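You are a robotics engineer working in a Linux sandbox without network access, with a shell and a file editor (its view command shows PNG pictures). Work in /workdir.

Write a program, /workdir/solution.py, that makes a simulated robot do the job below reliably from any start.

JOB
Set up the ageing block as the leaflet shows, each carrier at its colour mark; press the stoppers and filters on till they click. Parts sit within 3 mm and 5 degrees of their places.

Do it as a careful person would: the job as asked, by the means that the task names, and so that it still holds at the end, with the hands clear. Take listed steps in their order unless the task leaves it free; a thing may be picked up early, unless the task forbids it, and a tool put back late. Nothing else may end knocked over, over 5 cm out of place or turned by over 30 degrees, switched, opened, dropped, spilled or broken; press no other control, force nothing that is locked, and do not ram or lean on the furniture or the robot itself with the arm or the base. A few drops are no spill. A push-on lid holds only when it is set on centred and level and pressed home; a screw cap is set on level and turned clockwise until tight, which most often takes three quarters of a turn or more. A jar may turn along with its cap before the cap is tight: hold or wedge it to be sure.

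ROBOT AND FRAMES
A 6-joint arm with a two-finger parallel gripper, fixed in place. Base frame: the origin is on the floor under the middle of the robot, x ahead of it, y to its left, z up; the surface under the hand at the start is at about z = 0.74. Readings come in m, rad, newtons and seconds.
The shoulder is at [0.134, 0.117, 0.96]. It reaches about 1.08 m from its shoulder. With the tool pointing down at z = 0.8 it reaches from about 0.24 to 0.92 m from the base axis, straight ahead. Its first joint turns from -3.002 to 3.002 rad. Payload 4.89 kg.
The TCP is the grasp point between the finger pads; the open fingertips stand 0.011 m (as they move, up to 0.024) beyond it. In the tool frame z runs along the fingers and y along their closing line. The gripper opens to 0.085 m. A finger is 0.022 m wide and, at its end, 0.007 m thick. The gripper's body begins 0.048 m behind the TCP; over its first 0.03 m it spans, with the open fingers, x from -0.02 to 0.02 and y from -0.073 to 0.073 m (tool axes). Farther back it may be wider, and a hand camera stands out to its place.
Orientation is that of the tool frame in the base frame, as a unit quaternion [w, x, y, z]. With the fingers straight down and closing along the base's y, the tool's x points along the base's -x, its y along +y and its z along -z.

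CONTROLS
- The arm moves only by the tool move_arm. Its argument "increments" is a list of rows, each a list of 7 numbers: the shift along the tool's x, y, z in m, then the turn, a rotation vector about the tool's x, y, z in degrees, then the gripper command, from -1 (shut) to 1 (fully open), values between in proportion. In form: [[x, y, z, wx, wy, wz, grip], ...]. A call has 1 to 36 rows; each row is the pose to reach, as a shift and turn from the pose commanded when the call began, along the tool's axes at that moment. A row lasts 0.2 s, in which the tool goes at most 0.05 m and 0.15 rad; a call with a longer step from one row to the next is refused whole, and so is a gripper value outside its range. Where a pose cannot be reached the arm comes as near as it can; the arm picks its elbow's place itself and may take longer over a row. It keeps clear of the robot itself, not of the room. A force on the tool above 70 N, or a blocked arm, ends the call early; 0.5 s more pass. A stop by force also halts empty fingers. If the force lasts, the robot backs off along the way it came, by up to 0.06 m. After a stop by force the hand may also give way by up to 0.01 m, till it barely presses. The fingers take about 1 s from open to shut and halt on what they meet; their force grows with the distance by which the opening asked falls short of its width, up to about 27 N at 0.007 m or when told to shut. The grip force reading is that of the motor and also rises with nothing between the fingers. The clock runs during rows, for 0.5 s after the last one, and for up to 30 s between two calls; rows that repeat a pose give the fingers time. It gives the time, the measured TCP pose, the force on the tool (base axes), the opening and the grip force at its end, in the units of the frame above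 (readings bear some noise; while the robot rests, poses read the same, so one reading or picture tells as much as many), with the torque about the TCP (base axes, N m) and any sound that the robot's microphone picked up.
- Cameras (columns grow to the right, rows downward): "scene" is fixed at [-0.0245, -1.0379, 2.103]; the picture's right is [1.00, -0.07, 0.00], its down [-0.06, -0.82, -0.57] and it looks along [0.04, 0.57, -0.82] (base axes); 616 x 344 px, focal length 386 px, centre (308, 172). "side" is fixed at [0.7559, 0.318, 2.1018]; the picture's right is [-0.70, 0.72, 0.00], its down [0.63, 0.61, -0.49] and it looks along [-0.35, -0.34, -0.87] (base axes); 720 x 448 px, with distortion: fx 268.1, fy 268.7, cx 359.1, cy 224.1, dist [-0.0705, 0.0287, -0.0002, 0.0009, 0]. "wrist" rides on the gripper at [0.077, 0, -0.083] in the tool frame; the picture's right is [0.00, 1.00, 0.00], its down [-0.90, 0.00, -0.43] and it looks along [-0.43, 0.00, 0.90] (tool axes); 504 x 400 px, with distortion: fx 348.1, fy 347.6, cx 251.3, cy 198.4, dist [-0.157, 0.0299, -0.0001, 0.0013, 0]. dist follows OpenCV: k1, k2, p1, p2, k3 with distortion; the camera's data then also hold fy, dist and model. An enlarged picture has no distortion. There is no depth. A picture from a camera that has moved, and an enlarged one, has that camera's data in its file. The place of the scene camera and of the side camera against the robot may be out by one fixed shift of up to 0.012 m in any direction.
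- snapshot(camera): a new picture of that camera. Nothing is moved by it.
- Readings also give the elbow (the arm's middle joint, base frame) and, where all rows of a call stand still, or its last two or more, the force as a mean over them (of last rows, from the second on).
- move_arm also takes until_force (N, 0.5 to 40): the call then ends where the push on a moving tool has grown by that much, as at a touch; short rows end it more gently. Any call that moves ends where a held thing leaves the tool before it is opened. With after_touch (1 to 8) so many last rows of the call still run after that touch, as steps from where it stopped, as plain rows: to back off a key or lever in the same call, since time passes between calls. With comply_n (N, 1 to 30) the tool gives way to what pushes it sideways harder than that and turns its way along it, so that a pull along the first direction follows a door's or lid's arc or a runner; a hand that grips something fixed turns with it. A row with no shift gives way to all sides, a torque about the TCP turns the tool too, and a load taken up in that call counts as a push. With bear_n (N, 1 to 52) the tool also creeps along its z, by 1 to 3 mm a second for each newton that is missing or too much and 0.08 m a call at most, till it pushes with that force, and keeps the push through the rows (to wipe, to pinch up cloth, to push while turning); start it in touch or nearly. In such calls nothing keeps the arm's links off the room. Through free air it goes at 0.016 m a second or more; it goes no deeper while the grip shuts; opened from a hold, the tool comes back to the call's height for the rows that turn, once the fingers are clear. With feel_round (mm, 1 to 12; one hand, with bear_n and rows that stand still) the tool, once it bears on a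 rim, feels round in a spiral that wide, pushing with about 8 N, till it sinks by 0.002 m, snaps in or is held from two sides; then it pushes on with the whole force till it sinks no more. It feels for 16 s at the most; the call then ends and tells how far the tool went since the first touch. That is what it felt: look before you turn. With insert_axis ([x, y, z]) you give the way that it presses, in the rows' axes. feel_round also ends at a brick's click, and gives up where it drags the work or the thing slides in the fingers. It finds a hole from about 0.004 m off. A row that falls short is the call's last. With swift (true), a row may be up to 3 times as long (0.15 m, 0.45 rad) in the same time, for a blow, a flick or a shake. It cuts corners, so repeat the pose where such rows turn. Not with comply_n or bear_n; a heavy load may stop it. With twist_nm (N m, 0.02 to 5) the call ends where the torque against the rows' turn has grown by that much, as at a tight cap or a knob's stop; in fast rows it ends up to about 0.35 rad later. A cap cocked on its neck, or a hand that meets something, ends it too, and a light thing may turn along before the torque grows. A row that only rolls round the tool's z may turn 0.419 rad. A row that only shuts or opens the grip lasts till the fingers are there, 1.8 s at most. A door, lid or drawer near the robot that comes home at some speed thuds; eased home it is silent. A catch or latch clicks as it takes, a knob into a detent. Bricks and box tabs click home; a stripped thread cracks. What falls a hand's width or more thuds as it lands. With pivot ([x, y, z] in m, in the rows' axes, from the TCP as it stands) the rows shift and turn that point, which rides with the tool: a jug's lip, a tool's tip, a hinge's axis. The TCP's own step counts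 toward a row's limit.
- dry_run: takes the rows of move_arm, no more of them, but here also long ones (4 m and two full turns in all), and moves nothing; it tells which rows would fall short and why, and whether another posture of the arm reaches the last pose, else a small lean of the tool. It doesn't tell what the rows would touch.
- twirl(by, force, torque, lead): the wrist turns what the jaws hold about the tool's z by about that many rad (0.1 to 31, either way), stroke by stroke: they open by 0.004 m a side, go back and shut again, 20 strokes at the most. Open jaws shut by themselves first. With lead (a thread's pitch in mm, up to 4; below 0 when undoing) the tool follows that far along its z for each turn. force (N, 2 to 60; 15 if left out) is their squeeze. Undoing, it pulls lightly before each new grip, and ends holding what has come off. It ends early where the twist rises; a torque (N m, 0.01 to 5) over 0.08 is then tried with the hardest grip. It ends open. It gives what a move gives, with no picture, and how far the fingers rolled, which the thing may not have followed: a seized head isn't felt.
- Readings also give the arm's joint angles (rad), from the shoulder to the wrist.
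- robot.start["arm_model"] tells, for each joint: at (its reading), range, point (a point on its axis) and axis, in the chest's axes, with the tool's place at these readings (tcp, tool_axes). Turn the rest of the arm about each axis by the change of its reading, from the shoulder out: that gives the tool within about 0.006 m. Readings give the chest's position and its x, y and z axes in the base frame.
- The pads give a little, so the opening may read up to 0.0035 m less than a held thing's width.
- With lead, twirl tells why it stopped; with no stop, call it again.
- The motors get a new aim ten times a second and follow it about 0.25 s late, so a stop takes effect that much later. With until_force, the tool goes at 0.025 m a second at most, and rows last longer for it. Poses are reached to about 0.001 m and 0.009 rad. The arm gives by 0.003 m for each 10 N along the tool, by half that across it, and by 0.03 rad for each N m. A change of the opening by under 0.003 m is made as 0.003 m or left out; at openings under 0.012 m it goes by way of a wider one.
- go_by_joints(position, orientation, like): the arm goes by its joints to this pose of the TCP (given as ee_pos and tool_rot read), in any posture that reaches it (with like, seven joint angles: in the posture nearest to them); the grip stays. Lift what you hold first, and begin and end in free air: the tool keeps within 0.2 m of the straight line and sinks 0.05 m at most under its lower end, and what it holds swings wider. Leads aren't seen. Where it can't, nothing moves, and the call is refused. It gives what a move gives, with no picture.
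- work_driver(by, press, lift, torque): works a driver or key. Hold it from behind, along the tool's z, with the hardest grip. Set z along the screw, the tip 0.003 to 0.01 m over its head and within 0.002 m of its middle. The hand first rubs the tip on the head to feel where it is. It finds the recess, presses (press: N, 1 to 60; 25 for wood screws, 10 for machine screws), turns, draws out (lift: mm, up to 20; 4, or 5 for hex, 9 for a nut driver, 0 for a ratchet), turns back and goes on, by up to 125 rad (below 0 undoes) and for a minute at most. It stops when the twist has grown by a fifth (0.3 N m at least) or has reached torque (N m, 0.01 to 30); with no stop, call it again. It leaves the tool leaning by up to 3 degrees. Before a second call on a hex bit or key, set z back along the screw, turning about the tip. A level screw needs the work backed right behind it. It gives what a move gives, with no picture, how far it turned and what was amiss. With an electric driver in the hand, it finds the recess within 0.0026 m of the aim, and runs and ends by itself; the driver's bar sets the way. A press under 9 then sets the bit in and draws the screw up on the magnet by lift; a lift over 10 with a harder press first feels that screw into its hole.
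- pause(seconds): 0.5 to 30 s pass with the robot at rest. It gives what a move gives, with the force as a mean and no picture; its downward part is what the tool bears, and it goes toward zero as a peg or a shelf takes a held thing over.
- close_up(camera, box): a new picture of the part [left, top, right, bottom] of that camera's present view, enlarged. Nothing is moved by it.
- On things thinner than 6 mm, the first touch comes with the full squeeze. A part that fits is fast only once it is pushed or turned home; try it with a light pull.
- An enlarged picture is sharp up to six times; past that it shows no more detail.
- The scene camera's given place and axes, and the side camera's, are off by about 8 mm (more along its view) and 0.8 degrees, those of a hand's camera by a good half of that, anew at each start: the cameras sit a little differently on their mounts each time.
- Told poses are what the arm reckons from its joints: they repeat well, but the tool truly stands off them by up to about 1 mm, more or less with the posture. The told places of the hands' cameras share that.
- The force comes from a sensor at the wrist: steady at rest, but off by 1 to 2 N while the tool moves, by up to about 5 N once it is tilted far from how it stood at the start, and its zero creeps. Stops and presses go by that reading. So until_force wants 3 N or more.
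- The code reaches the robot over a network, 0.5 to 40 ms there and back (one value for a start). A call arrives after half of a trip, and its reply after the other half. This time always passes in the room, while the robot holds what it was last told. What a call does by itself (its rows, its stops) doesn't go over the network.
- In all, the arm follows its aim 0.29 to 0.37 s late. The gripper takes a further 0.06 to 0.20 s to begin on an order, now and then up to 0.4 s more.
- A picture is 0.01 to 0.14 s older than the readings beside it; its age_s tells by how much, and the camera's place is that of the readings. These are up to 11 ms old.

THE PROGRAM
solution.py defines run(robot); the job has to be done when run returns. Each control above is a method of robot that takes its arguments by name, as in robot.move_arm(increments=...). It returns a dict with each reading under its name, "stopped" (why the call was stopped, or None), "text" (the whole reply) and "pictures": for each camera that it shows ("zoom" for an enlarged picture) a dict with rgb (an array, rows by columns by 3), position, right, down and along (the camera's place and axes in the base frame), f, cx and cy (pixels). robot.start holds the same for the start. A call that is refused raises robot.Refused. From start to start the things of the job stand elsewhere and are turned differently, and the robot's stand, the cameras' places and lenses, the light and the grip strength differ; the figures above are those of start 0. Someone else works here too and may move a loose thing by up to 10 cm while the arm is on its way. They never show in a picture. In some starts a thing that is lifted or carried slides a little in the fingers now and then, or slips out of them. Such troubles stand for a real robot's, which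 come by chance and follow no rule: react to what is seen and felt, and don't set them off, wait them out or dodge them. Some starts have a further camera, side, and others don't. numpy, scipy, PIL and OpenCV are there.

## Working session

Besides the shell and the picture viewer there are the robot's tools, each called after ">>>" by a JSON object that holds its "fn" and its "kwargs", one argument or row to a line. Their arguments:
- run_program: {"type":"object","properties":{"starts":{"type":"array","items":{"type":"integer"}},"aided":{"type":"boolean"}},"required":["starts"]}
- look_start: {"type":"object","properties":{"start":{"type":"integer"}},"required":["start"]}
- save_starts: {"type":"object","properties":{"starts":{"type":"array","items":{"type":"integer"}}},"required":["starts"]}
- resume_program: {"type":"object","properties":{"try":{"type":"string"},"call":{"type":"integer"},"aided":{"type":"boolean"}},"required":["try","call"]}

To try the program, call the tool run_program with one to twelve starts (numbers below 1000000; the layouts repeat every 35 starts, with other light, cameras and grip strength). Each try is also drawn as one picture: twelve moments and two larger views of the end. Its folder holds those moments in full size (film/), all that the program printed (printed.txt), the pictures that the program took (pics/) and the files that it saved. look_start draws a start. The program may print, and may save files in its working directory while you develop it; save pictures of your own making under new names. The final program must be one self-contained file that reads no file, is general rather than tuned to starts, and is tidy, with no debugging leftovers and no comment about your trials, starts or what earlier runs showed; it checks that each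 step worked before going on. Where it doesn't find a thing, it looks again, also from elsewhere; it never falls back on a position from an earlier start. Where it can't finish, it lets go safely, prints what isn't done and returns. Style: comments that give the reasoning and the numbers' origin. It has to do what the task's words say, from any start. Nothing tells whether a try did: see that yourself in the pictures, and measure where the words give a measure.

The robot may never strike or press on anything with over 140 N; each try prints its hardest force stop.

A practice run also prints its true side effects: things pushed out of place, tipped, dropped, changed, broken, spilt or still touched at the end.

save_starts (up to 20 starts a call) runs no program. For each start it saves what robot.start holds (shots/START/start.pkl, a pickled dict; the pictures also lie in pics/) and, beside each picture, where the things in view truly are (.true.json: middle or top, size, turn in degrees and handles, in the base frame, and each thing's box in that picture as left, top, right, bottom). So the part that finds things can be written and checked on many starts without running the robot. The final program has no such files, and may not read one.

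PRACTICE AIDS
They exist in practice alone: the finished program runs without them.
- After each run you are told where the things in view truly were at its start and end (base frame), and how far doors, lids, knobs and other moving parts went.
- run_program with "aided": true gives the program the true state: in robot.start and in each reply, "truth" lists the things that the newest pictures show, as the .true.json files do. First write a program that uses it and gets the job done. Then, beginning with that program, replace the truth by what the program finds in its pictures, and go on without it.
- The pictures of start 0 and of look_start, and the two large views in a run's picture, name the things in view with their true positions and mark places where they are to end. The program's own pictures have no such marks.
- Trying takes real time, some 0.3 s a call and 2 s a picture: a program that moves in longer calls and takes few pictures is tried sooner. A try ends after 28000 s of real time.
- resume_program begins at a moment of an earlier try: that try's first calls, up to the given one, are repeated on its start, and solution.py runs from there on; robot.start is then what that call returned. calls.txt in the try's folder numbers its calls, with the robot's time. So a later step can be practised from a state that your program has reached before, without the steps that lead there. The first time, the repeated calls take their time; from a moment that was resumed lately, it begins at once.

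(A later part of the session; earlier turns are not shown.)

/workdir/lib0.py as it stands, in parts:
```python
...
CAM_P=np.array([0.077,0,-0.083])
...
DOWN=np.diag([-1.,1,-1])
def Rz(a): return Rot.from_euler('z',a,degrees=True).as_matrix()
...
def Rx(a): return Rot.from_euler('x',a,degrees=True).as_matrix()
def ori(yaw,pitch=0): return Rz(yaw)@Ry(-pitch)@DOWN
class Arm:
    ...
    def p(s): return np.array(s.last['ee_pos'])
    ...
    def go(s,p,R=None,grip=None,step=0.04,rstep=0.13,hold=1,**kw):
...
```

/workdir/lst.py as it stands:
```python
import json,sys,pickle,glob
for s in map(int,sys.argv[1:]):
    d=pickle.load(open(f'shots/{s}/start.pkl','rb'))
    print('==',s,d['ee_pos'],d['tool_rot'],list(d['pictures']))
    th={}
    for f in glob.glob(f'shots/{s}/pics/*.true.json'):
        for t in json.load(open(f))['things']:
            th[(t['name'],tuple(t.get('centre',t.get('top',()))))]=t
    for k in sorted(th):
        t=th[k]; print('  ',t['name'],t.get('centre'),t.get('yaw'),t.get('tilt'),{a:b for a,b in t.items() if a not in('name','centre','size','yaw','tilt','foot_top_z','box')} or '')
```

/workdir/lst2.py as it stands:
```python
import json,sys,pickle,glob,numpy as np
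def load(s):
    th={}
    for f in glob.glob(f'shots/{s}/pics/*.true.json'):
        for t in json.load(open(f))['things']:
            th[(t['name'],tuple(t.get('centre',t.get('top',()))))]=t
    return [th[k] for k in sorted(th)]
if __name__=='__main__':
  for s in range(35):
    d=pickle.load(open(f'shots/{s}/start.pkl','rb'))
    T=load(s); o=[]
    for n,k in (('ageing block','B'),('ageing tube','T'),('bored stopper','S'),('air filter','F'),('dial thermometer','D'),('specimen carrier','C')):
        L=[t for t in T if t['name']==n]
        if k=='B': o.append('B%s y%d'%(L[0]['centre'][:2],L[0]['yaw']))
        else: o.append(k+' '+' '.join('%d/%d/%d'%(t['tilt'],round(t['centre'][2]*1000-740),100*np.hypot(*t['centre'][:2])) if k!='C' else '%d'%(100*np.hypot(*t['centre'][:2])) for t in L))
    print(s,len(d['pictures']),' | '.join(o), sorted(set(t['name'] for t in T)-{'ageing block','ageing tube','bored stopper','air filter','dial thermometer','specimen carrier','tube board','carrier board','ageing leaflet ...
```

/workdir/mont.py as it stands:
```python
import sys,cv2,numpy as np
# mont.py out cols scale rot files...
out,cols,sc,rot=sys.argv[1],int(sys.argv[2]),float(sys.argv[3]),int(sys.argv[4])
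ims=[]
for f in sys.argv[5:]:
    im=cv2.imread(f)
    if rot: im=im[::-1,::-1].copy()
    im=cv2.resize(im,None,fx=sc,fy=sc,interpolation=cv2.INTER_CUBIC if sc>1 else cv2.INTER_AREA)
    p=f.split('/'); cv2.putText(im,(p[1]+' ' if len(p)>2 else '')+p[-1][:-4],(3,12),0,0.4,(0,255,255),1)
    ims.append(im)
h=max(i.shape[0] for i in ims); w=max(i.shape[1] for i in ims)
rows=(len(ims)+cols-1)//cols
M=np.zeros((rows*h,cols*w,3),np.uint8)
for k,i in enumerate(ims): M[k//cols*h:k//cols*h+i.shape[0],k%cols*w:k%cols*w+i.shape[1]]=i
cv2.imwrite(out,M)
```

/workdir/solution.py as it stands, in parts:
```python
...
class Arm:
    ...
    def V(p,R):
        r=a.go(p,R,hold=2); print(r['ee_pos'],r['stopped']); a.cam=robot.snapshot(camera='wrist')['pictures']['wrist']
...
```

View /workdir/pics/m.png

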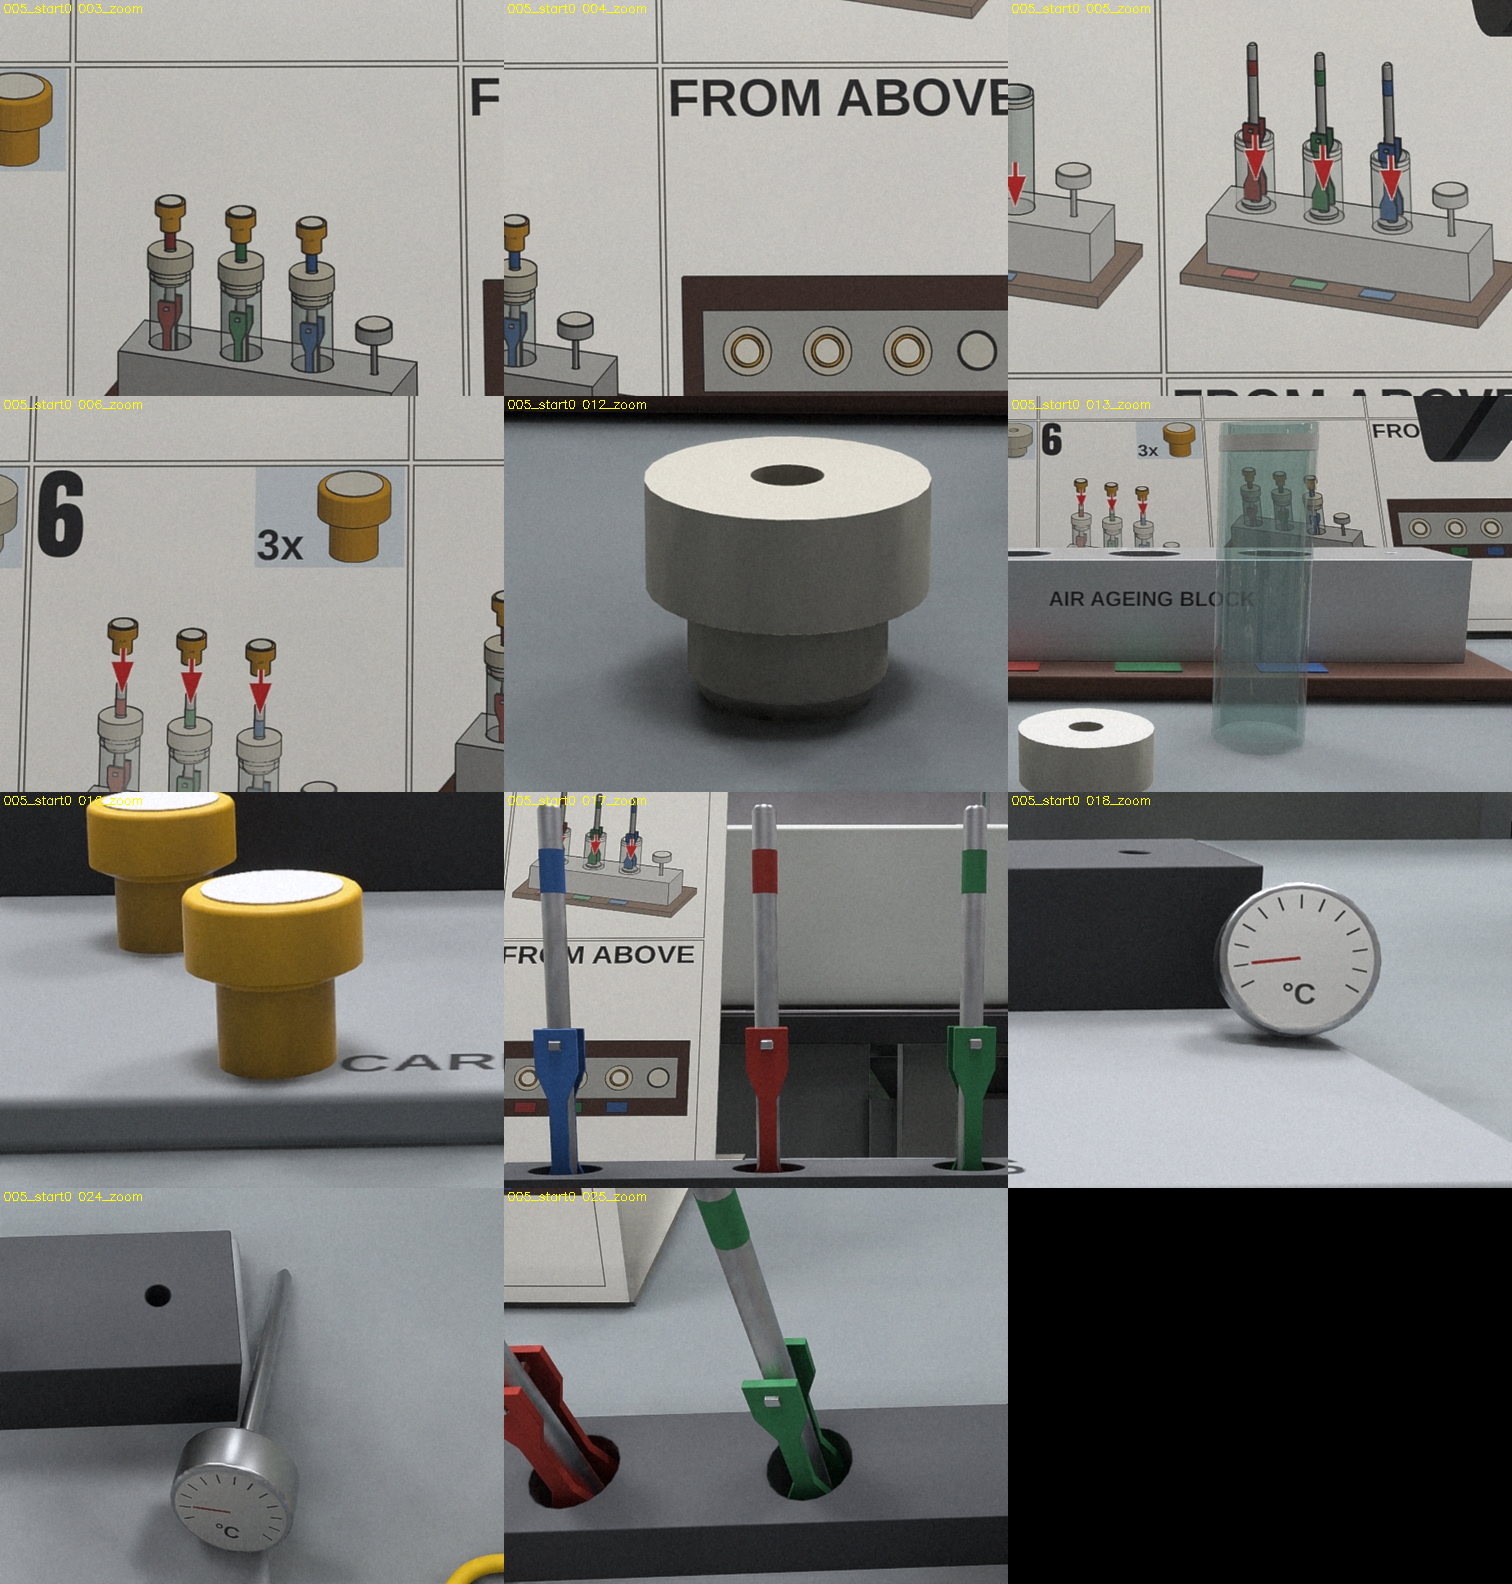

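```bash
cd /workdir
mkdir -p src; cat > kin0.py <<'E'
import numpy as np,pickle
from scipy.spatial.transform import Rotation as Rot
for s in (0,2,8,27):
    d=pickle.load(open(f'shots/{s}/start.pkl','rb')); m=d['arm_model']
    P=np.array(m['point']);A=np.array(m['axis']);q=np.array(m['at'])
    n=A[1]; u=np.cross(n,[0,0,1]); 
    print(s,q,d['joint angles'],d['chest position'])
    print(np.round([[(p-P[0])@u,(p-P[0])@n,p[2]] for p in list(P)+[np.array(m['tcp'])]],4).tolist(), m['range'][0],P[0])
    print({k:np.round(v,4).tolist() for k,v in d['pictures']['wrist'].items() if k in('f','fy','cx','cy','dist')},d['pictures']['wrist']['rgb'].shape)
for s in range(35):
    d=pickle.load(open(f'shots/{s}/start.pkl','rb')); c=d['pictures']['wrist']; q=d['tool_rot']
    R=Rot.from_quat(q[1:]+q[:1]).as_matrix()
    print(s,np.round(R.T@(c['position']-d['ee_pos']),4),np.round(R.T@c['along'],3),np.round(R.T@c['right'],3),c['f'],c['rgb'].shape,c.get('dist',[0])[0],np.round(d['ee_pos'],2), d['opening'])
E
python3 kin0.py
```

```text
0 [-0.56322  0.03752  0.       1.75964  1.79909  1.57027 -0.56287] [-0.564, 0.037, 0.0, 1.759, 1.799, 1.571, -0.564] [-0.0002, 0.0, 0.9601]
[[0.0, 0.0, 0.0], [0.0, 0.138, 0.0], [0.0, 0.138, 0.0], [0.0159, 0.007, 0.4247], [0.3979, 0.007, 0.3367], [0.3979, 0.134, 0.3367], [0.4982, 0.1341, 0.2369], [0.4985, 0.1341, 0.0949]] [-2.96706, 2.96706] [0.06 0.   0.  ]
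{'f': 348.1, 'cx': 251.3, 'cy': 198.4, 'fy': 347.6, 'dist': [-0.157, 0.0299, -0.0001, 0.0013, 0.0]} (400, 504, 3)
2 [-1.35315  0.13387  0.       1.71514  1.84813  1.57045 -1.35193] [-1.353, 0.134, 0.0, 1.716, 1.848, 1.571, -1.353] [-0.0001, -0.0001, 0.96]
[[0.0, 0.0, 0.0], [-0.0, 0.138, 0.0], [-0.0, 0.138, 0.0], [0.0568, 0.007, 0.4212], [0.4336, 0.007, 0.3135], [0.4337, 0.134, 0.3135], [0.5335, 0.1341, 0.2134], [0.5334, 0.1341, 0.0714]] [-2.96706, 2.96706] [0.06 0.   0.  ]
{'f': 348.1, 'cx': 251.3, 'cy': 198.4, 'fy': 347.6, 'dist': [-0.157, 0.0299, -0.0001, 0.0013, 0.0]} (400, 504, 3)
8 [-1.3631   0.18239  0.       1.59209  1.77483  1.5708  -1.3638 ] [-1.363, 0.182, 0.0, 1.592, 1.775, 1.571, -1.363] [0.0001, -0.0001, 0.9601]
[[0.0, 0.0, 0.0], [-0.0, 0.138, 0.0], [-0.0, 0.138, 0.0], [0.0771, 0.0069, 0.418], [0.461, 0.007, 0.3386], [0.461, 0.134, 0.3386], [0.561, 0.1339, 0.2387], [0.561, 0.134, 0.0966]] [-2.96706, 2.96706] [0.06 0.   0.  ]
{'f': 348.1, 'cx': 251.3, 'cy': 198.4, 'fy': 347.6, 'dist': [-0.157, 0.0299, -0.0001, 0.0013, 0.0]} (400, 504, 3)
27 [0.92363 0.27821 0.      1.59907 1.87675 1.57097 0.92293] [0.923, 0.278, 0.0, 1.599, 1.876, 1.571, 0.923] [0.0001, -0.0, 0.96]
[[0.0, 0.0, 0.0], [-0.0, 0.138, 0.0], [-0.0, 0.138, 0.0], [0.1167, 0.007, 0.4087], [0.4904, 0.007, 0.2904], [0.4905, 0.134, 0.2904], [0.5903, 0.134, 0.1903], [0.5903, 0.134, 0.0483]] [-2.96706, 2.96706] [0.06 0.   0.  ]
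{'f': 348.1, 'cx': 251.3, 'cy': 198.4, 'fy': 347.6, 'dist': [-0.157, 0.0299, -0.0001, 0.0013, 0.0]} (400, 504, 3)
0 [ 0.078  -0.0003 -0.0833] [-0.43   0.     0.903] [0.001 1.    0.   ] 348.1 (400, 504, 3) -0.157 [ 0.55 -0.15  1.06] 0.0851
1 [ 0.0759  0.0006 -0.0833] [-0.431 -0.001  0.902] [-0.002  1.     0.   ] 348.1 (400, 504, 3) -0.157 [ 0.58 -0.05  1.06] 0.0853
2 [ 0.075  -0.0007 -0.081 ] [-0.433 -0.     0.902] [0.002 1.    0.001] 348.1 (400, 504, 3) -0.157 [ 0.31 -0.49  1.03] 0.0852
3 [ 0.0781  0.0003 -0.0831] [-0.43   0.002  0.903] [ 0.001  1.    -0.002] 348.1 (400, 504, 3) -0.157 [0.54 0.19 1.06] 0.0851
4 [ 0.0776  0.0005 -0.0834] [-0.431  0.001  0.902] [ 0.001  1.    -0.001] 348.1 (400, 504, 3) -0.157 [ 0.54 -0.06  1.05] 0.0852
5 [ 0.0777  0.0007 -0.0834] [-0.429  0.002  0.903] [ 0.002  1.    -0.001] 348.1 (400, 504, 3) -0.157 [ 0.43 -0.18  1.01] 0.0851
6 [ 0.0778 -0.0005 -0.0831] [-0.432  0.     0.902] [-0.  1. -0.] 348.1 (400, 504, 3) -0.157 [0.55 0.13 1.04] 0.0851
7 [ 0.0775  0.001  -0.0831] [-0.43   0.     0.903] [-0.  1. -0.] 348.1 (400, 504, 3) -0.157 [ 0.52 -0.05  1.04] 0.0852
8 [ 0.0775  0.0014 -0.0832] [-0.43  -0.001  0.903] [-0.001  1.     0.001] 348.1 (400, 504, 3) -0.157 [ 0.31 -0.52  1.06] 0.0852
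9 [ 0.0776 -0.0011 -0.0834] [-0.431 -0.001  0.902] [-0.001  1.     0.   ] 348.1 (400, 504, 3) -0.157 [0.52 0.17 1.06] 0.0853
10 [ 0.076   0.0006 -0.0831] [-0.43  -0.001  0.903] [-0.     1.     0.001] 348.1 (400, 504, 3) -0.157 [ 0.46 -0.34  1.1 ] 0.0852
11 [ 0.0783 -0.0002 -0.0835] [-0.43  -0.001  0.903] [-0.002  1.    -0.   ] 348.1 (400, 504, 3) -0.157 [ 0.43 -0.31  1.03] 0.0853
12 [ 0.0754 -0.0006 -0.0833] [-0.431 -0.001  0.902] [-0.002  1.     0.   ] 348.1 (400, 504, 3) -0.157 [ 0.4  -0.39  1.01] 0.085
13 [ 0.077   0.001  -0.0837] [-0.43   0.     0.903] [0.001 1.    0.   ] 348.1 (400, 504, 3) -0.157 [0.23 0.37 1.04] 0.0853
14 [ 0.0762 -0.0011 -0.0834] [-0.43   0.001  0.903] [ 0.     1.    -0.001] 348.1 (400, 504, 3) -0.157 [ 0.49 -0.22  1.01] 0.0851
15 [ 0.0774 -0.0014 -0.0835] [-0.431  0.001  0.902] [ 0.001  1.    -0.001] 348.1 (400, 504, 3) -0.157 [ 0.61 -0.01  1.04] 0.0851
16 [ 0.0755  0.0007 -0.0833] [-0.43   0.     0.903] [0.001 1.    0.   ] 348.1 (400, 504, 3) -0.157 [ 0.57 -0.11  1.02] 0.0852
17 [ 0.0762 -0.0011 -0.0833] [-0.43  -0.     0.903] [0.001 1.    0.001] 348.1 (400, 504, 3) -0.157 [ 0.49 -0.25  1.09] 0.0851
18 [ 0.0768  0.0011 -0.0834] [-0.431 -0.002  0.902] [0.    1.    0.002] 348.1 (400, 504, 3) -0.157 [ 0.55 -0.22  1.05] 0.0852
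19 [ 0.0756 -0.0001 -0.0833] [-0.43  -0.001  0.903] [0.    1.    0.001] 348.1 (400, 504, 3) -0.157 [0.63 0.12 1.04] 0.0853
20 [ 0.0777  0.0007 -0.0833] [-0.43  -0.001  0.903] [-0.     1.     0.001] 348.1 (400, 504, 3) -0.157 [ 0.4  -0.3   1.07] 0.0851
21 [ 0.0775  0.001  -0.0831] [-0.431  0.002  0.902] [ 0.002  1.    -0.002] 348.1 (400, 504, 3) -0.157 [ 0.36 -0.37  1.04] 0.0852
22 [ 0.0776  0.0005 -0.0832] [-0.43  -0.001  0.903] [0.    1.    0.001] 348.1 (400, 504, 3) -0.157 [ 0.6  -0.07  1.01] 0.0851
23 [ 0.0782 -0.0008 -0.0834] [-0.431 -0.001  0.902] [0.001 1.    0.001] 348.1 (400, 504, 3) -0.157 [0.62 0.07 1.04] 0.0851
24 [ 0.0755 -0.0001 -0.0835] [-0.429 -0.001  0.903] [-0.001  1.     0.001] 348.1 (400, 504, 3) -0.157 [0.51 0.18 1.08] 0.0851
25 [ 0.0758 -0.0005 -0.0831] [-0.431 -0.     0.902] [0.    1.    0.001] 348.1 (400, 504, 3) -0.157 [ 0.56 -0.04  1.05] 0.0853
26 [ 0.0779 -0.0006 -0.0833] [-0.431  0.     0.902] [-0.  1. -0.] 348.1 (400, 504, 3) -0.157 [ 0.28 -0.51  1.05] 0.0851
27 [ 0.0772 -0.0012 -0.0836] [-0.431  0.001  0.902] [-0.001  1.    -0.001] 348.1 (400, 504, 3) -0.157 [0.31 0.55 1.01] 0.0852
28 [ 0.0758  0.0003 -0.0835] [-0.431 -0.001  0.902] [0.002 1.    0.002] 348.1 (400, 504, 3) -0.157 [0.57 0.19 1.07] 0.0851
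29 [ 0.0765  0.0008 -0.0833] [-0.43   0.     0.903] [0. 1. 0.] 348.1 (400, 504, 3) -0.157 [ 0.26 -0.39  1.06] 0.0852
30 [ 0.0767 -0.0014 -0.0832] [-0.431 -0.     0.902] [-0.002  1.    -0.001] 348.1 (400, 504, 3) -0.157 [0.45 0.22 1.1 ] 0.0851
31 [ 0.0772 -0.0015 -0.0834] [-0.43  -0.     0.903] [-0.001  1.    -0.   ] 348.1 (400, 504, 3) -0.157 [ 0.33 -0.45  1.05] 0.0852
32 [ 0.0765 -0.0008 -0.0832] [-0.43   0.     0.903] [-0.     1.    -0.001] 348.1 (400, 504, 3) -0.157 [ 0.56 -0.1   1.  ] 0.085
33 [ 0.0763  0.0007 -0.0832] [-0.429 -0.002  0.904] [-0.002  1.     0.001] 348.1 (400, 504, 3) -0.157 [0.52 0.22 1.  ] 0.0851
34 [ 0.0758 -0.0005 -0.083 ] [-0.431 -0.001  0.902] [0.001 1.    0.002] 348.1 (400, 504, 3) -0.157 [0.56 0.06 1.01] 0.0852
```

```bash
cd /workdir; cat > kin.py <<'E'
import numpy as np
from scipy.spatial.transform import Rotation as Rot
UP=np.array([0,0,1.]); FOOT=np.array([0.06,0,0.96])
L1,L2,D4,D5,D6=0.425,0.392,0.134,0.100,0.242
def fk(q):
    u=np.array([np.cos(q[0]),np.sin(q[0]),0]); n=np.array([-u[1],u[0],0])
    b=q[1]+q[2]-q[3]
    e=np.cos(b)*u-np.sin(b)*UP; t0=-np.cos(b)*UP-np.sin(b)*u
    t=np.sin(q[4])*t0+np.cos(q[4])*n
    x=-np.cos(q[5])*e-np.sin(q[5])*np.cross(t,e)
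    p=FOOT+(L1*np.sin(q[1])+L2*np.sin(q[1]+q[2]))*u+(L1*np.cos(q[1])+L2*np.cos(q[1]+q[2]))*UP+D4*n+D5*e+D6*t
    return p,np.column_stack([x,np.cross(t,x),t])
def ik(p,R):
    t=R[:,2]; W=p-D6*t-FOOT
    q1=np.arctan2(W[1],W[0])-np.arcsin(D4/np.hypot(W[0],W[1]))
    u=np.array([np.cos(q1),np.sin(q1),0]); n=np.array([-u[1],u[0],0])
    q5=np.arccos(t@n); b=np.arctan2(-t@u,-t[2])
    e=np.cos(b)*u-np.sin(b)*UP; V=W-D5*e
    r,z=V@u,V[2]; c=(r*r+z*z-L1**2-L2**2)/(2*L1*L2)
    if c>1: return None
    q3=np.arccos(c); q2=np.arctan2(r,z)-np.arctan2(L2*np.sin(q3),L1+L2*c)
    return np.array([q1,q2,q3,q2+q3-b,q5,np.arctan2(-R[:,0]@np.cross(t,e),-R[:,0]@e)])
if __name__=='__main__':
    R=Rot.from_quat([0,0.954,0.001,0.301]).as_matrix()
    print(ik(np.array([0.6801,-0.2798,1.12]),R),[-0.771, 0.175, 1.669, 2.306, 1.157, -0.672])
    print(fk([-0.771, 0.175, 1.669, 2.306, 1.157, -0.672]))
E
python3 kin.py
cat lib0.py > solution.py; cat >> solution.py <<'E'
import pickle,time
def run(robot):
    a=Arm(robot); D=[]
    def shot(tag):
        r=robot.snapshot(camera='wrist'); D.append(dict(tag=tag,p=a.p,R=a.R,q=a.last['joint angles'],cam=r['pictures']['wrist'],truth=r.get('truth')))
    def polar(az,r,z,pitch):
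        R=ori(az,pitch); C=np.array([0.06+r*np.cos(np.radians(az)),r*np.sin(np.radians(az)),z])
        a.go(C-R@CAM_P,R,hold=1)
    B=[t for t in robot.start['truth'] if t['name']=='ageing block'][0]['centre']
    az0=np.degrees(np.arctan2(B[1],B[0]-0.06))
    t=time.time()
    polar(np.degrees(np.arctan2(a.p[1],a.p[0]-0.06)),0.45,1.35,10)
    for d in (-40,0,40):
        polar(az0+d,0.45,1.35,15); shot('coarse')
    for d in (45,30,15,0,-15,-30,-45):
        polar(az0+d,0.64,1.22,18); shot('far')
    for d in (-45,-27,-9,9,27,45):
        polar(az0+d,0.48,1.18,3); shot('near')
    print(time.time()-t)
    pickle.dump(D,open('survey.pkl','wb'))
E
```

```text
[-0.77038926  0.17383894  1.66872985  2.30725104  1.15814685 -0.6714219 ] [-0.771, 0.175, 1.669, 2.306, 1.157, -0.672]
(array([ 0.68001522, -0.27990804,  1.1189681 ]), array([[-8.19621039e-01, -9.73345595e-04,  5.72905232e-01],
       [ 1.59736066e-03,  9.99990787e-01,  3.98419653e-03],
       [-5.72903831e-01,  4.18066758e-03, -8.19611934e-01]]))
```

>>> {"fn": "run_program", "kwargs": {
  "starts": [0,3,7,8],
  "aided": true
}}

```text
start 0: the program ran to its end; ended at 35 s after 33 calls; force stops 0; side effects: none; picture: runs/006_start0/film.png
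truly, at the start (base frame, m): ageing block middle [0.823, -0.208, 0.768], turned -93.0 degrees; ageing tube middle [0.871, 0.21, 0.756], turned 137.0 degrees; specimen carrier middle [0.8, -0.475, 0.823], turned -88.0 degrees; ageing tube middle [0.716, -0.216, 0.795], turned -30.0 degrees; specimen carrier middle [0.803, -0.545, 0.823], turned -88.0 degrees; ageing tube middle [0.654, -0.312, 0.795], turned -180.0 degrees; specimen carrier middle [0.798, -0.405, 0.823], turned -88.0 degrees; dial thermometer middle [0.798, -0.638, 0.753], turned -104.0 degrees; bored stopper middle [0.705, 0.049, 0.762], turned 76.0 degrees; air filter middle [0.745, -0.423, 0.76], turned -110.0 degrees; bored stopper middle [0.644, -0.153, 0.754], turned 85.0 degrees; air filter middle [0.597, -0.547, 0.752], turned 179.0 degrees; bored stopper middle [0.604, 0.107, 0.754], turned 146.0 degrees; air filter middle [0.682, -0.452, 0.76], turned -110.0 degrees; tube board middle [0.746, 0.067, 0.759], turned -87.0 degrees
truly, at the end (base frame, m): ageing block middle [0.823, -0.208, 0.768], turned -93.0 degrees; ageing tube middle [0.871, 0.21, 0.756], turned 137.0 degrees; specimen carrier middle [0.8, -0.475, 0.823], turned -88.0 degrees; ageing tube middle [0.716, -0.216, 0.795], turned -30.0 degrees; specimen carrier middle [0.803, -0.545, 0.823], turned -88.0 degrees; ageing tube middle [0.654, -0.312, 0.795], turned -180.0 degrees; specimen carrier middle [0.798, -0.405, 0.823], turned -88.0 degrees; dial thermometer middle [0.798, -0.638, 0.753], turned -104.0 degrees; bored stopper middle [0.705, 0.049, 0.762], turned 76.0 degrees; air filter middle [0.745, -0.423, 0.76], turned -110.0 degrees; bored stopper middle [0.644, -0.153, 0.754], turned 85.0 degrees; air filter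 middle [0.597, -0.547, 0.752], turned 179.0 degrees; bored stopper middle [0.604, 0.107, 0.754], turned 146.0 degrees; air filter middle [0.682, -0.452, 0.76], turned -110.0 degrees; brown kit box right lid wing middle [0.632, 0.327, 0.741], turned to 0.0 degrees (shut 90.0, open 0.0); brown kit box right back ear middle [0.622, 0.439, 0.741], turned to 0.0 degrees (shut 90.0, open 0.0)
truly, parts that move: brown kit box lid turns from 90 (shut) to 0 (open) degrees: -0 at the start, -0 to -0 on the way, -0 at the end; brown kit box right lid wing turns from 90 (shut) to 0 (open) degrees: 0 at the start, 0 to 0 on the way, 0 at the end; brown kit box lid flap turns from 90 (shut) to 0 (open) degrees: -0 at the start, -0 to -0 on the way, -0 at the end; brown kit box right back ear turns from 90 (shut) to 0 (open) degrees: 0 at the start, 0 to 0 on the way, 0 at the end
14.191475868225098

start 3: the program ran to its end; ended at 38 s after 33 calls; force stops 0; side effects: none; picture: runs/006_start3/film.png
truly, at the start (base frame, m): ageing block middle [0.738, -0.254, 0.768], turned -81.0 degrees; ageing tube middle [0.8, 0.043, 0.782], turned -94.0 degrees; specimen carrier middle [0.7, -0.533, 0.823], turned -87.0 degrees; ageing tube middle [0.548, 0.041, 0.795], turned -175.0 degrees; specimen carrier middle [0.704, -0.603, 0.823], turned -87.0 degrees; ageing tube middle [0.518, -0.062, 0.756], turned 90.0 degrees; specimen carrier middle [0.696, -0.464, 0.823], turned -87.0 degrees; dial thermometer middle [0.619, -0.521, 0.757], turned -77.0 degrees; bored stopper middle [0.643, 0.069, 0.762], turned 48.0 degrees; air filter middle [0.593, -0.692, 0.76], turned 174.0 degrees; bored stopper middle [0.602, -0.218, 0.754], turned 26.0 degrees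; air filter middle [0.783, -0.693, 0.752], turned 169.0 degrees; bored stopper middle [0.627, -0.002, 0.762], turned 105.0 degrees; air filter middle [0.791, -0.488, 0.752], turned -59.0 degrees; brown kit box right lid wing middle [0.582, 0.277, 0.741], turned to 0.0 degrees (shut 90.0, open 0.0); brown kit box lid flap middle [0.69, 0.177, 0.741], turned to 0.0 degrees (shut 90.0, open 0.0)
truly, at the end (base frame, m): ageing block middle [0.738, -0.254, 0.768], turned -81.0 degrees; ageing tube middle [0.8, 0.043, 0.782], turned -94.0 degrees; specimen carrier middle [0.7, -0.533, 0.823], turned -87.0 degrees; ageing tube middle [0.548, 0.041, 0.795], turned -175.0 degrees; specimen carrier middle [0.704, -0.603, 0.823], turned -87.0 degrees; ageing tube middle [0.518, -0.062, 0.756], turned 90.0 degrees; specimen carrier middle [0.696, -0.464, 0.823], turned -87.0 degrees; dial thermometer middle [0.619, -0.521, 0.757], turned -77.0 degrees; bored stopper middle [0.643, 0.069, 0.762], turned 48.0 degrees; air filter middle [0.593, -0.692, 0.76], turned 174.0 degrees; bored stopper middle [0.602, -0.218, 0.754], turned 26.0 degrees; air filter middle [0.783, -0.693, 0.752], turned 169.0 degrees; bored stopper middle [0.627, -0.002, 0.762], turned 105.0 degrees; air filter middle [0.791, -0.488, 0.752], turned -59.0 degrees; brown kit box right lid wing middle [0.582, 0.277, 0.741], turned to 0.0 degrees (shut 90.0, open 0.0); brown kit box lid middle [0.69, 0.28, 0.741], turned to 0.0 degrees (shut 90.0, open 0.0)
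truly, parts that move: brown kit box right lid wing turns from 90 (shut) to 0 (open) degrees: 0 at the start, 0 to 0 on the way, 0 at the end; brown kit box lid flap turns from 90 (shut) to 0 (open) degrees: 0 at the start, 0 to 0 on the way, 0 at the end; brown kit box lid turns from 90 (shut) to 0 (open) degrees: 0 at the start, 0 to 0 on the way, 0 at the end; brown kit box left lid wing turns from 90 (shut) to 0 (open) degrees: 0 at the start, 0 to 0 on the way, 0 at the end
14.826205968856812

start 7: the program ran to its end; ended at 37 s after 33 calls; force stops 0; side effects: none; picture: runs/006_start7/film.png
truly, at the start (base frame, m): ageing block middle [0.689, -0.261, 0.768], turned -179.0 degrees; ageing tube middle [0.818, 0.044, 0.756], turned 106.0 degrees; specimen carrier middle [0.721, -0.479, 0.823], turned -90.0 degrees; ageing tube middle [0.892, 0.003, 0.755], turned 94.0 degrees; specimen carrier middle [0.721, -0.549, 0.823], turned -90.0 degrees; ageing tube middle [0.649, -0.017, 0.803], turned -166.0 degrees; specimen carrier middle [0.721, -0.409, 0.823], turned -90.0 degrees; dial thermometer middle [0.567, -0.414, 0.753], turned -118.0 degrees; bored stopper middle [0.644, 0.053, 0.762], turned 95.0 degrees; air filter middle [0.801, -0.397, 0.752], turned -139.0 degrees; bored stopper middle [0.653, -0.143, 0.754], turned -71.0 degrees; air filter middle [0.512, -0.456, 0.751], turned 134.0 degrees; bored stopper middle [0.555, -0.135, 0.754], turned -104.0 degrees; air filter middle [0.592, -0.633, 0.76], turned 40.0 degrees; tube board middle [0.662, 0.065, 0.759], turned -92.0 degrees; brown kit box lid flap middle [0.69, 0.227, 0.741], turned to 0.0 degrees (shut 90.0, open 0.0)
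truly, at the end (base frame, m): ageing block middle [0.689, -0.261, 0.768], turned -179.0 degrees; ageing tube middle [0.818, 0.044, 0.756], turned 106.0 degrees; specimen carrier middle [0.721, -0.479, 0.823], turned -90.0 degrees; ageing tube middle [0.892, 0.003, 0.755], turned 94.0 degrees; specimen carrier middle [0.721, -0.549, 0.823], turned -90.0 degrees; ageing tube middle [0.649, -0.017, 0.803], turned -166.0 degrees; specimen carrier middle [0.721, -0.409, 0.823], turned -90.0 degrees; dial thermometer middle [0.567, -0.414, 0.753], turned -118.0 degrees; bored stopper middle [0.644, 0.053, 0.762], turned 95.0 degrees; air filter middle [0.801, -0.397, 0.752], turned -139.0 degrees; bored stopper middle [0.653, -0.143, 0.754], turned -71.0 degrees; air filter middle [0.512, -0.456, 0.751], turned 134.0 degrees; bored stopper middle [0.555, -0.135, 0.754], turned -104.0 degrees; air filter middle [0.592, -0.633, 0.76], turned 40.0 degrees; brown kit box lid flap middle [0.69, 0.227, 0.741], turned to 0.0 degrees (shut 90.0, open 0.0); brown kit box right lid wing middle [0.582, 0.327, 0.741], turned to 0.0 degrees (shut 90.0, open 0.0)
truly, parts that move: brown kit box lid flap turns from 90 (shut) to 0 (open) degrees: 0 at the start, 0 to 0 on the way, 0 at the end; brown kit box left lid wing turns from 90 (shut) to 0 (open) degrees: 0 at the start, 0 to 0 on the way, 0 at the end; brown kit box lid turns from 90 (shut) to 0 (open) degrees: 0 at the start, 0 to 0 on the way, 0 at the end; brown kit box right lid wing turns from 90 (shut) to 0 (open) degrees: 0 at the start, 0 to 0 on the way, 0 at the end
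14.510772228240967

start 8: the program ran to its end; ended at 34 s after 33 calls; force stops 0; side effects: none; picture: runs/006_start8/film.png
truly, at the start (base frame, m): ageing block middle [0.442, -0.53, 0.768], turned -140.0 degrees; ageing tube middle [0.609, -0.43, 0.795], turned 116.0 degrees; specimen carrier middle [0.246, -0.694, 0.823], turned -135.0 degrees; ageing tube middle [0.535, -0.314, 0.803], turned 66.0 degrees; specimen carrier middle [0.197, -0.744, 0.823], turned -135.0 degrees; ageing tube middle [0.478, -0.203, 0.795], turned 6.0 degrees; specimen carrier middle [0.296, -0.645, 0.823], turned -135.0 degrees; dial thermometer middle [0.301, -0.76, 0.749], turned -7.0 degrees; bored stopper middle [0.602, -0.217, 0.762], turned 140.0 degrees; air filter middle [0.323, -0.851, 0.752], turned -129.0 degrees; bored stopper middle [0.451, -0.337, 0.757], turned -65.0 degrees; air filter middle [0.074, -0.765, 0.751], turned -26.0 degrees; bored stopper middle [0.275, -0.516, 0.754], turned -65.0 degrees; air filter middle [0.369, -0.707, 0.752], turned 95.0 degrees; carrier board middle [0.193, -0.684, 0.759], turned -135.0 degrees; ageing leaflet middle [0.574, -0.694, 0.873], turned -135.0 degrees
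truly, at the end (base frame, m): ageing block middle [0.442, -0.53, 0.768], turned -140.0 degrees; ageing tube middle [0.609, -0.43, 0.795], turned 116.0 degrees; specimen carrier middle [0.246, -0.694, 0.823], turned -135.0 degrees; ageing tube middle [0.535, -0.314, 0.803], turned 66.0 degrees; specimen carrier middle [0.197, -0.744, 0.823], turned -135.0 degrees; ageing tube middle [0.478, -0.203, 0.795], turned 6.0 degrees; specimen carrier middle [0.296, -0.645, 0.823], turned -135.0 degrees; dial thermometer middle [0.301, -0.76, 0.749], turned -7.0 degrees; bored stopper middle [0.602, -0.217, 0.762], turned 140.0 degrees; air filter middle [0.323, -0.851, 0.752], turned -129.0 degrees; bored stopper middle [0.451, -0.337, 0.757], turned -65.0 degrees; air filter middle [0.074, -0.765, 0.751], turned -26.0 degrees; bored stopper middle [0.275, -0.516, 0.754], turned -65.0 degrees; air filter middle [0.369, -0.707, 0.752], turned 95.0 degrees; brown kit box right lid wing middle [0.714, -0.039, 0.741], turned to 0.0 degrees (shut 90.0, open 0.0); brown kit box lid flap middle [0.719, -0.186, 0.741], turned to 0.0 degrees (shut 90.0, open 0.0)
truly, parts that move: brown kit box lid turns from 90 (shut) to 0 (open) degrees: 0 at the start, 0 to 0 on the way, 0 at the end; brown kit box lid flap turns from 90 (shut) to 0 (open) degrees: 0 at the start, 0 to 0 on the way, 0 at the end; brown kit box right lid wing turns from 90 (shut) to 0 (open) degrees: 0 at the start, 0 to 0 on the way, 0 at the end
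14.146438360214233
```

```bash
cd /workdir; ls runs runs/*start8; ls runs/*start8/pics | tr '\n' ' '
```

```text
runs:
003_start0
004_start0
005_start0
006_start0
006_start3
006_start7
006_start8

runs/006_start8:
calls.txt
film
film.png
pics
printed.txt
solution.py
survey.pkl
000_scene.json 000_scene.png 000_side.json 000_side.png 000_wrist.json 000_wrist.png 003_wrist.json 003_wrist.png 006_wrist.json 006_wrist.png 008_wrist.json 008_wrist.png 010_wrist.json 010_wrist.png 013_wrist.json 013_wrist.png 015_wrist.json 015_wrist.png 017_wrist.json 017_wrist.png 020_wrist.json 020_wrist.png 022_wrist.json 022_wrist.png 024_wrist.json 024_wrist.png 026_wrist.json 026_wrist.png 029_wrist.json 029_wrist.png 031_wrist.json 031_wrist.png 033_wrist.json 033_wrist.png 036_wrist.json 036_wrist.png 038_wrist.json 038_wrist.png 
```

```bash
cd /workdir; rm pics/m.png; python3 mont.py pics/m.png 3 1 1 runs/006_start3/pics/0{08,15,17,20,22,24,31,33,36}_wrist.png 2>&1 | tail -1; ls runs/006_start3/pics/*.png | xargs -n1 basename | tr '\n' ' '
```

```text
TypeError: 'NoneType' object is not subscriptable
000_scene.png 000_side.png 000_wrist.png 004_wrist.png 006_wrist.png 009_wrist.png 011_wrist.png 013_wrist.png 016_wrist.png 018_wrist.png 020_wrist.png 023_wrist.png 025_wrist.png 027_wrist.png 030_wrist.png 032_wrist.png 034_wrist.png 037_wrist.png 039_wrist.png 
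```

```bash
cd /workdir; python3 mont.py pics/m.png 3 1 1 runs/006_start3/pics/0{06,13,16,20,23,25,30,34,37}_wrist.png
```

```text
(no output)
```

View /workdir/pics/m.png

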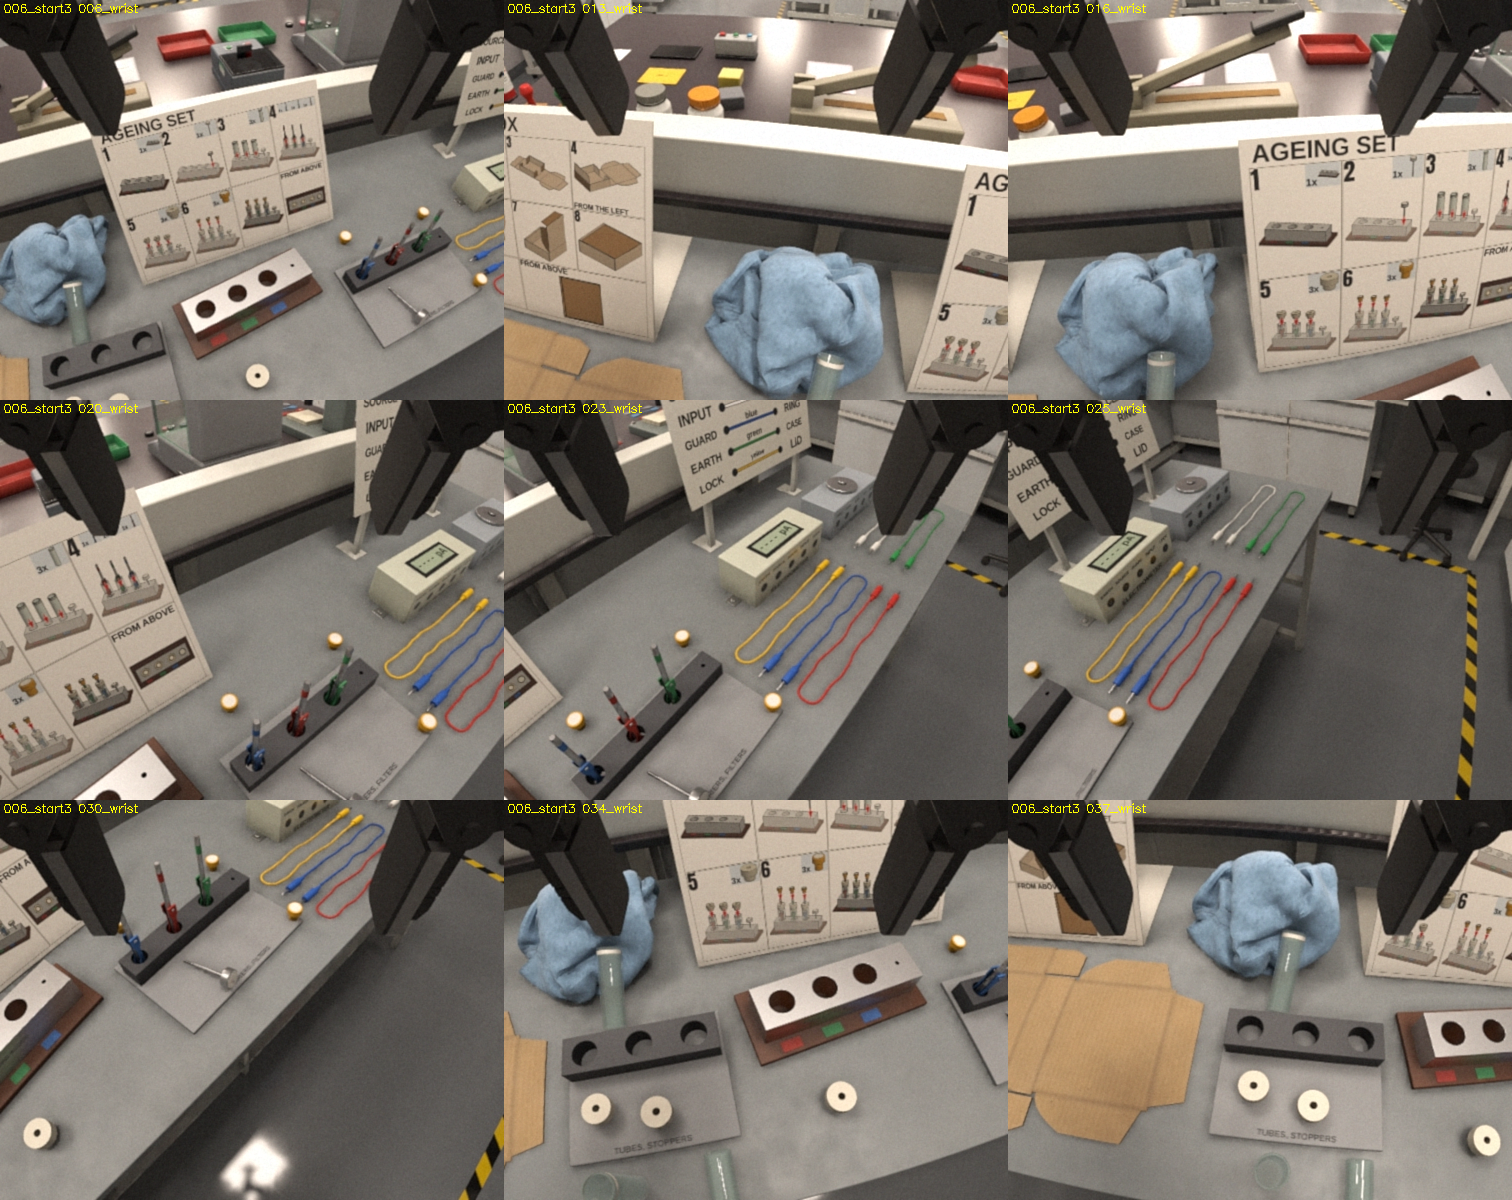

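```bash
cd /workdir; cat lib0.py > solution.py; cat >> solution.py <<'E'
import pickle,time
def proj(c,P):
    v=np.array(P)-c['position']; z=v@c['along']; x=(v@c['right'])/z; y=(v@c['down'])/z
    k=1+c.get('dist',[0])[0]*(x*x+y*y)
    return c['cx']+c['f']*x*k,c['cy']+c['f']*y*k,z
def run(robot):
    a=Arm(robot); D=[]
    def Z(name,c,P,size,tag):
        u,w,z=proj(c,P); H,W=c['rgb'].shape[:2]
        half=max(H/12,c['f']*size/z/2); hw=half*W/H
        u=np.clip(u,hw,W-hw); w=np.clip(w,half,H-half)
        r=robot.close_up(camera=name,box=[int(u-hw),int(w-half),int(u+hw),int(w+half)])
        D.append(dict(tag=tag,p=a.p,R=a.R,cam=r['pictures']['zoom'],opening=a.last['opening']))
    def view(T,az,gam,dist,size,tag):
        R=ori(az,gam-16); d=Rz(az)@np.array([np.sin(np.radians(gam)),0,-np.cos(np.radians(gam))])
        a.go(np.array(T)-dist*d-R@CAM_P,R,hold=2); a.go(np.array(T)-dist*d-R@CAM_P,R,hold=2)
        c=robot.snapshot(camera='wrist')['pictures']['wrist']; Z('wrist',c,T,size,tag)
    sc=robot.start['pictures']['scene']; sd=robot.start['pictures']['side']
    # hand side-on to the scene camera
    for g,roll in ((1,0),(-0.3,0),(1,90)):
        R=Rz(-25)@Rx(-30)@DOWN@Rz(roll)
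        a.go([0.45,-0.4,1.1],R,grip=g,hold=6)
        Z('scene',sc,a.p-0.1*a.R[:,2],0.36,'hand')
    a.go([0.55,-0.2,1.1],ori(0),grip=1,hold=6)
    B=[0.823,-0.208,0.797]
    for az,gam in ((0,20),(-70,25),(-35,45),(0,50),(35,45),(60,25),(0,12)):
        view(B,az,gam,0.33,0.24,'block')
    for az,gam in ((-30,25),(10,45),(40,25)): view([0.746,0.067,0.76],az,gam,0.36,0.24,'tboard')
    for az,gam in ((-60,25),(-30,45),(10,25)): view([0.78,-0.507,0.78],az,gam,0.38,0.27,'cboard')
    pickle.dump(D,open('geo.pkl','wb'))
E
```

```text
(no output)
```

>>> {"fn": "run_program", "kwargs": {
  "starts": [0]
}}

```text
start 0: the program ran to its end; ended at 64 s after 59 calls; force stops 0; side effects: none; picture: runs/007_start0/film.png
truly, at the start (base frame, m): ageing block middle [0.823, -0.208, 0.768], turned -93.0 degrees; ageing tube middle [0.871, 0.21, 0.756], turned 137.0 degrees; specimen carrier middle [0.8, -0.475, 0.823], turned -88.0 degrees; ageing tube middle [0.716, -0.216, 0.795], turned -30.0 degrees; specimen carrier middle [0.803, -0.545, 0.823], turned -88.0 degrees; ageing tube middle [0.654, -0.312, 0.795], turned -180.0 degrees; specimen carrier middle [0.798, -0.405, 0.823], turned -88.0 degrees; dial thermometer middle [0.798, -0.638, 0.753], turned -104.0 degrees; bored stopper middle [0.705, 0.049, 0.762], turned 76.0 degrees; air filter middle [0.745, -0.423, 0.76], turned -110.0 degrees; bored stopper middle [0.644, -0.153, 0.754], turned 85.0 degrees; air filter middle [0.597, -0.547, 0.752], turned 179.0 degrees; bored stopper middle [0.604, 0.107, 0.754], turned 146.0 degrees; air filter middle [0.682, -0.452, 0.76], turned -110.0 degrees; tube board middle [0.746, 0.067, 0.759], turned -87.0 degrees
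truly, at the end (base frame, m): ageing block middle [0.823, -0.208, 0.768], turned -93.0 degrees; ageing tube middle [0.871, 0.21, 0.756], turned 137.0 degrees; specimen carrier middle [0.8, -0.475, 0.823], turned -88.0 degrees; ageing tube middle [0.716, -0.216, 0.795], turned -30.0 degrees; specimen carrier middle [0.803, -0.545, 0.823], turned -88.0 degrees; ageing tube middle [0.654, -0.312, 0.795], turned -180.0 degrees; specimen carrier middle [0.798, -0.405, 0.823], turned -88.0 degrees; dial thermometer middle [0.798, -0.638, 0.753], turned -104.0 degrees; bored stopper middle [0.705, 0.049, 0.762], turned 76.0 degrees; air filter middle [0.745, -0.423, 0.76], turned -110.0 degrees; bored stopper middle [0.644, -0.153, 0.754], turned 85.0 degrees; air filter middle [0.597, -0.547, 0.752], turned 179.0 degrees; bored stopper middle [0.604, 0.107, 0.754], turned 146.0 degrees; air filter middle [0.682, -0.452, 0.76], turned -110.0 degrees; carrier board middle [0.757, -0.507, 0.759], turned -88.0 degrees; blue plug middle [0.692, -0.701, 0.746], turned 1.0 degrees
truly, parts that move: brown kit box lid flap turns from 90 (shut) to 0 (open) degrees: -0 at the start, -0 to -0 on the way, -0 at the end
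```

```bash
cd /workdir; cat > t.py <<'E'
import pickle,numpy as np,cv2,glob
D=pickle.load(open(sorted(glob.glob('runs/*/geo.pkl'))[-1],'rb'))
def proj(c,P):
    v=np.array(P)-c['position']; z=v@c['along']
    return np.array([c['cx']+c['f']*(v@c['right'])/z,c['cy']+c['f']*(v@c['down'])/z])
out=[]
for k,d in enumerate(D[:3]):
    im=cv2.resize(d['cam']['rgb'][:,:,::-1].copy(),None,fx=2,fy=2,interpolation=cv2.INTER_CUBIC)
    im=(255*(im/255.)**0.6).astype(np.uint8)
    ax=0 if k<2 else 1
    for i in np.arange(-0.12,0.121,0.02):
        for z in np.arange(-0.28,0.041,0.02):
            v=np.zeros(3); v[ax]=i; v[2]=z
            u=proj(d['cam'],d['p']+d['R']@v)*2
            cv2.circle(im,(int(u[0]),int(u[1])),2,(0,0,255) if abs(i)<1e-6 or abs(z)<1e-6 else (0,255,0),-1)
    out.append(im[:,316:916])
cv2.imwrite('pics/m.png',np.hstack(out))
E
python3 t.py
```

```text
(no output)
```

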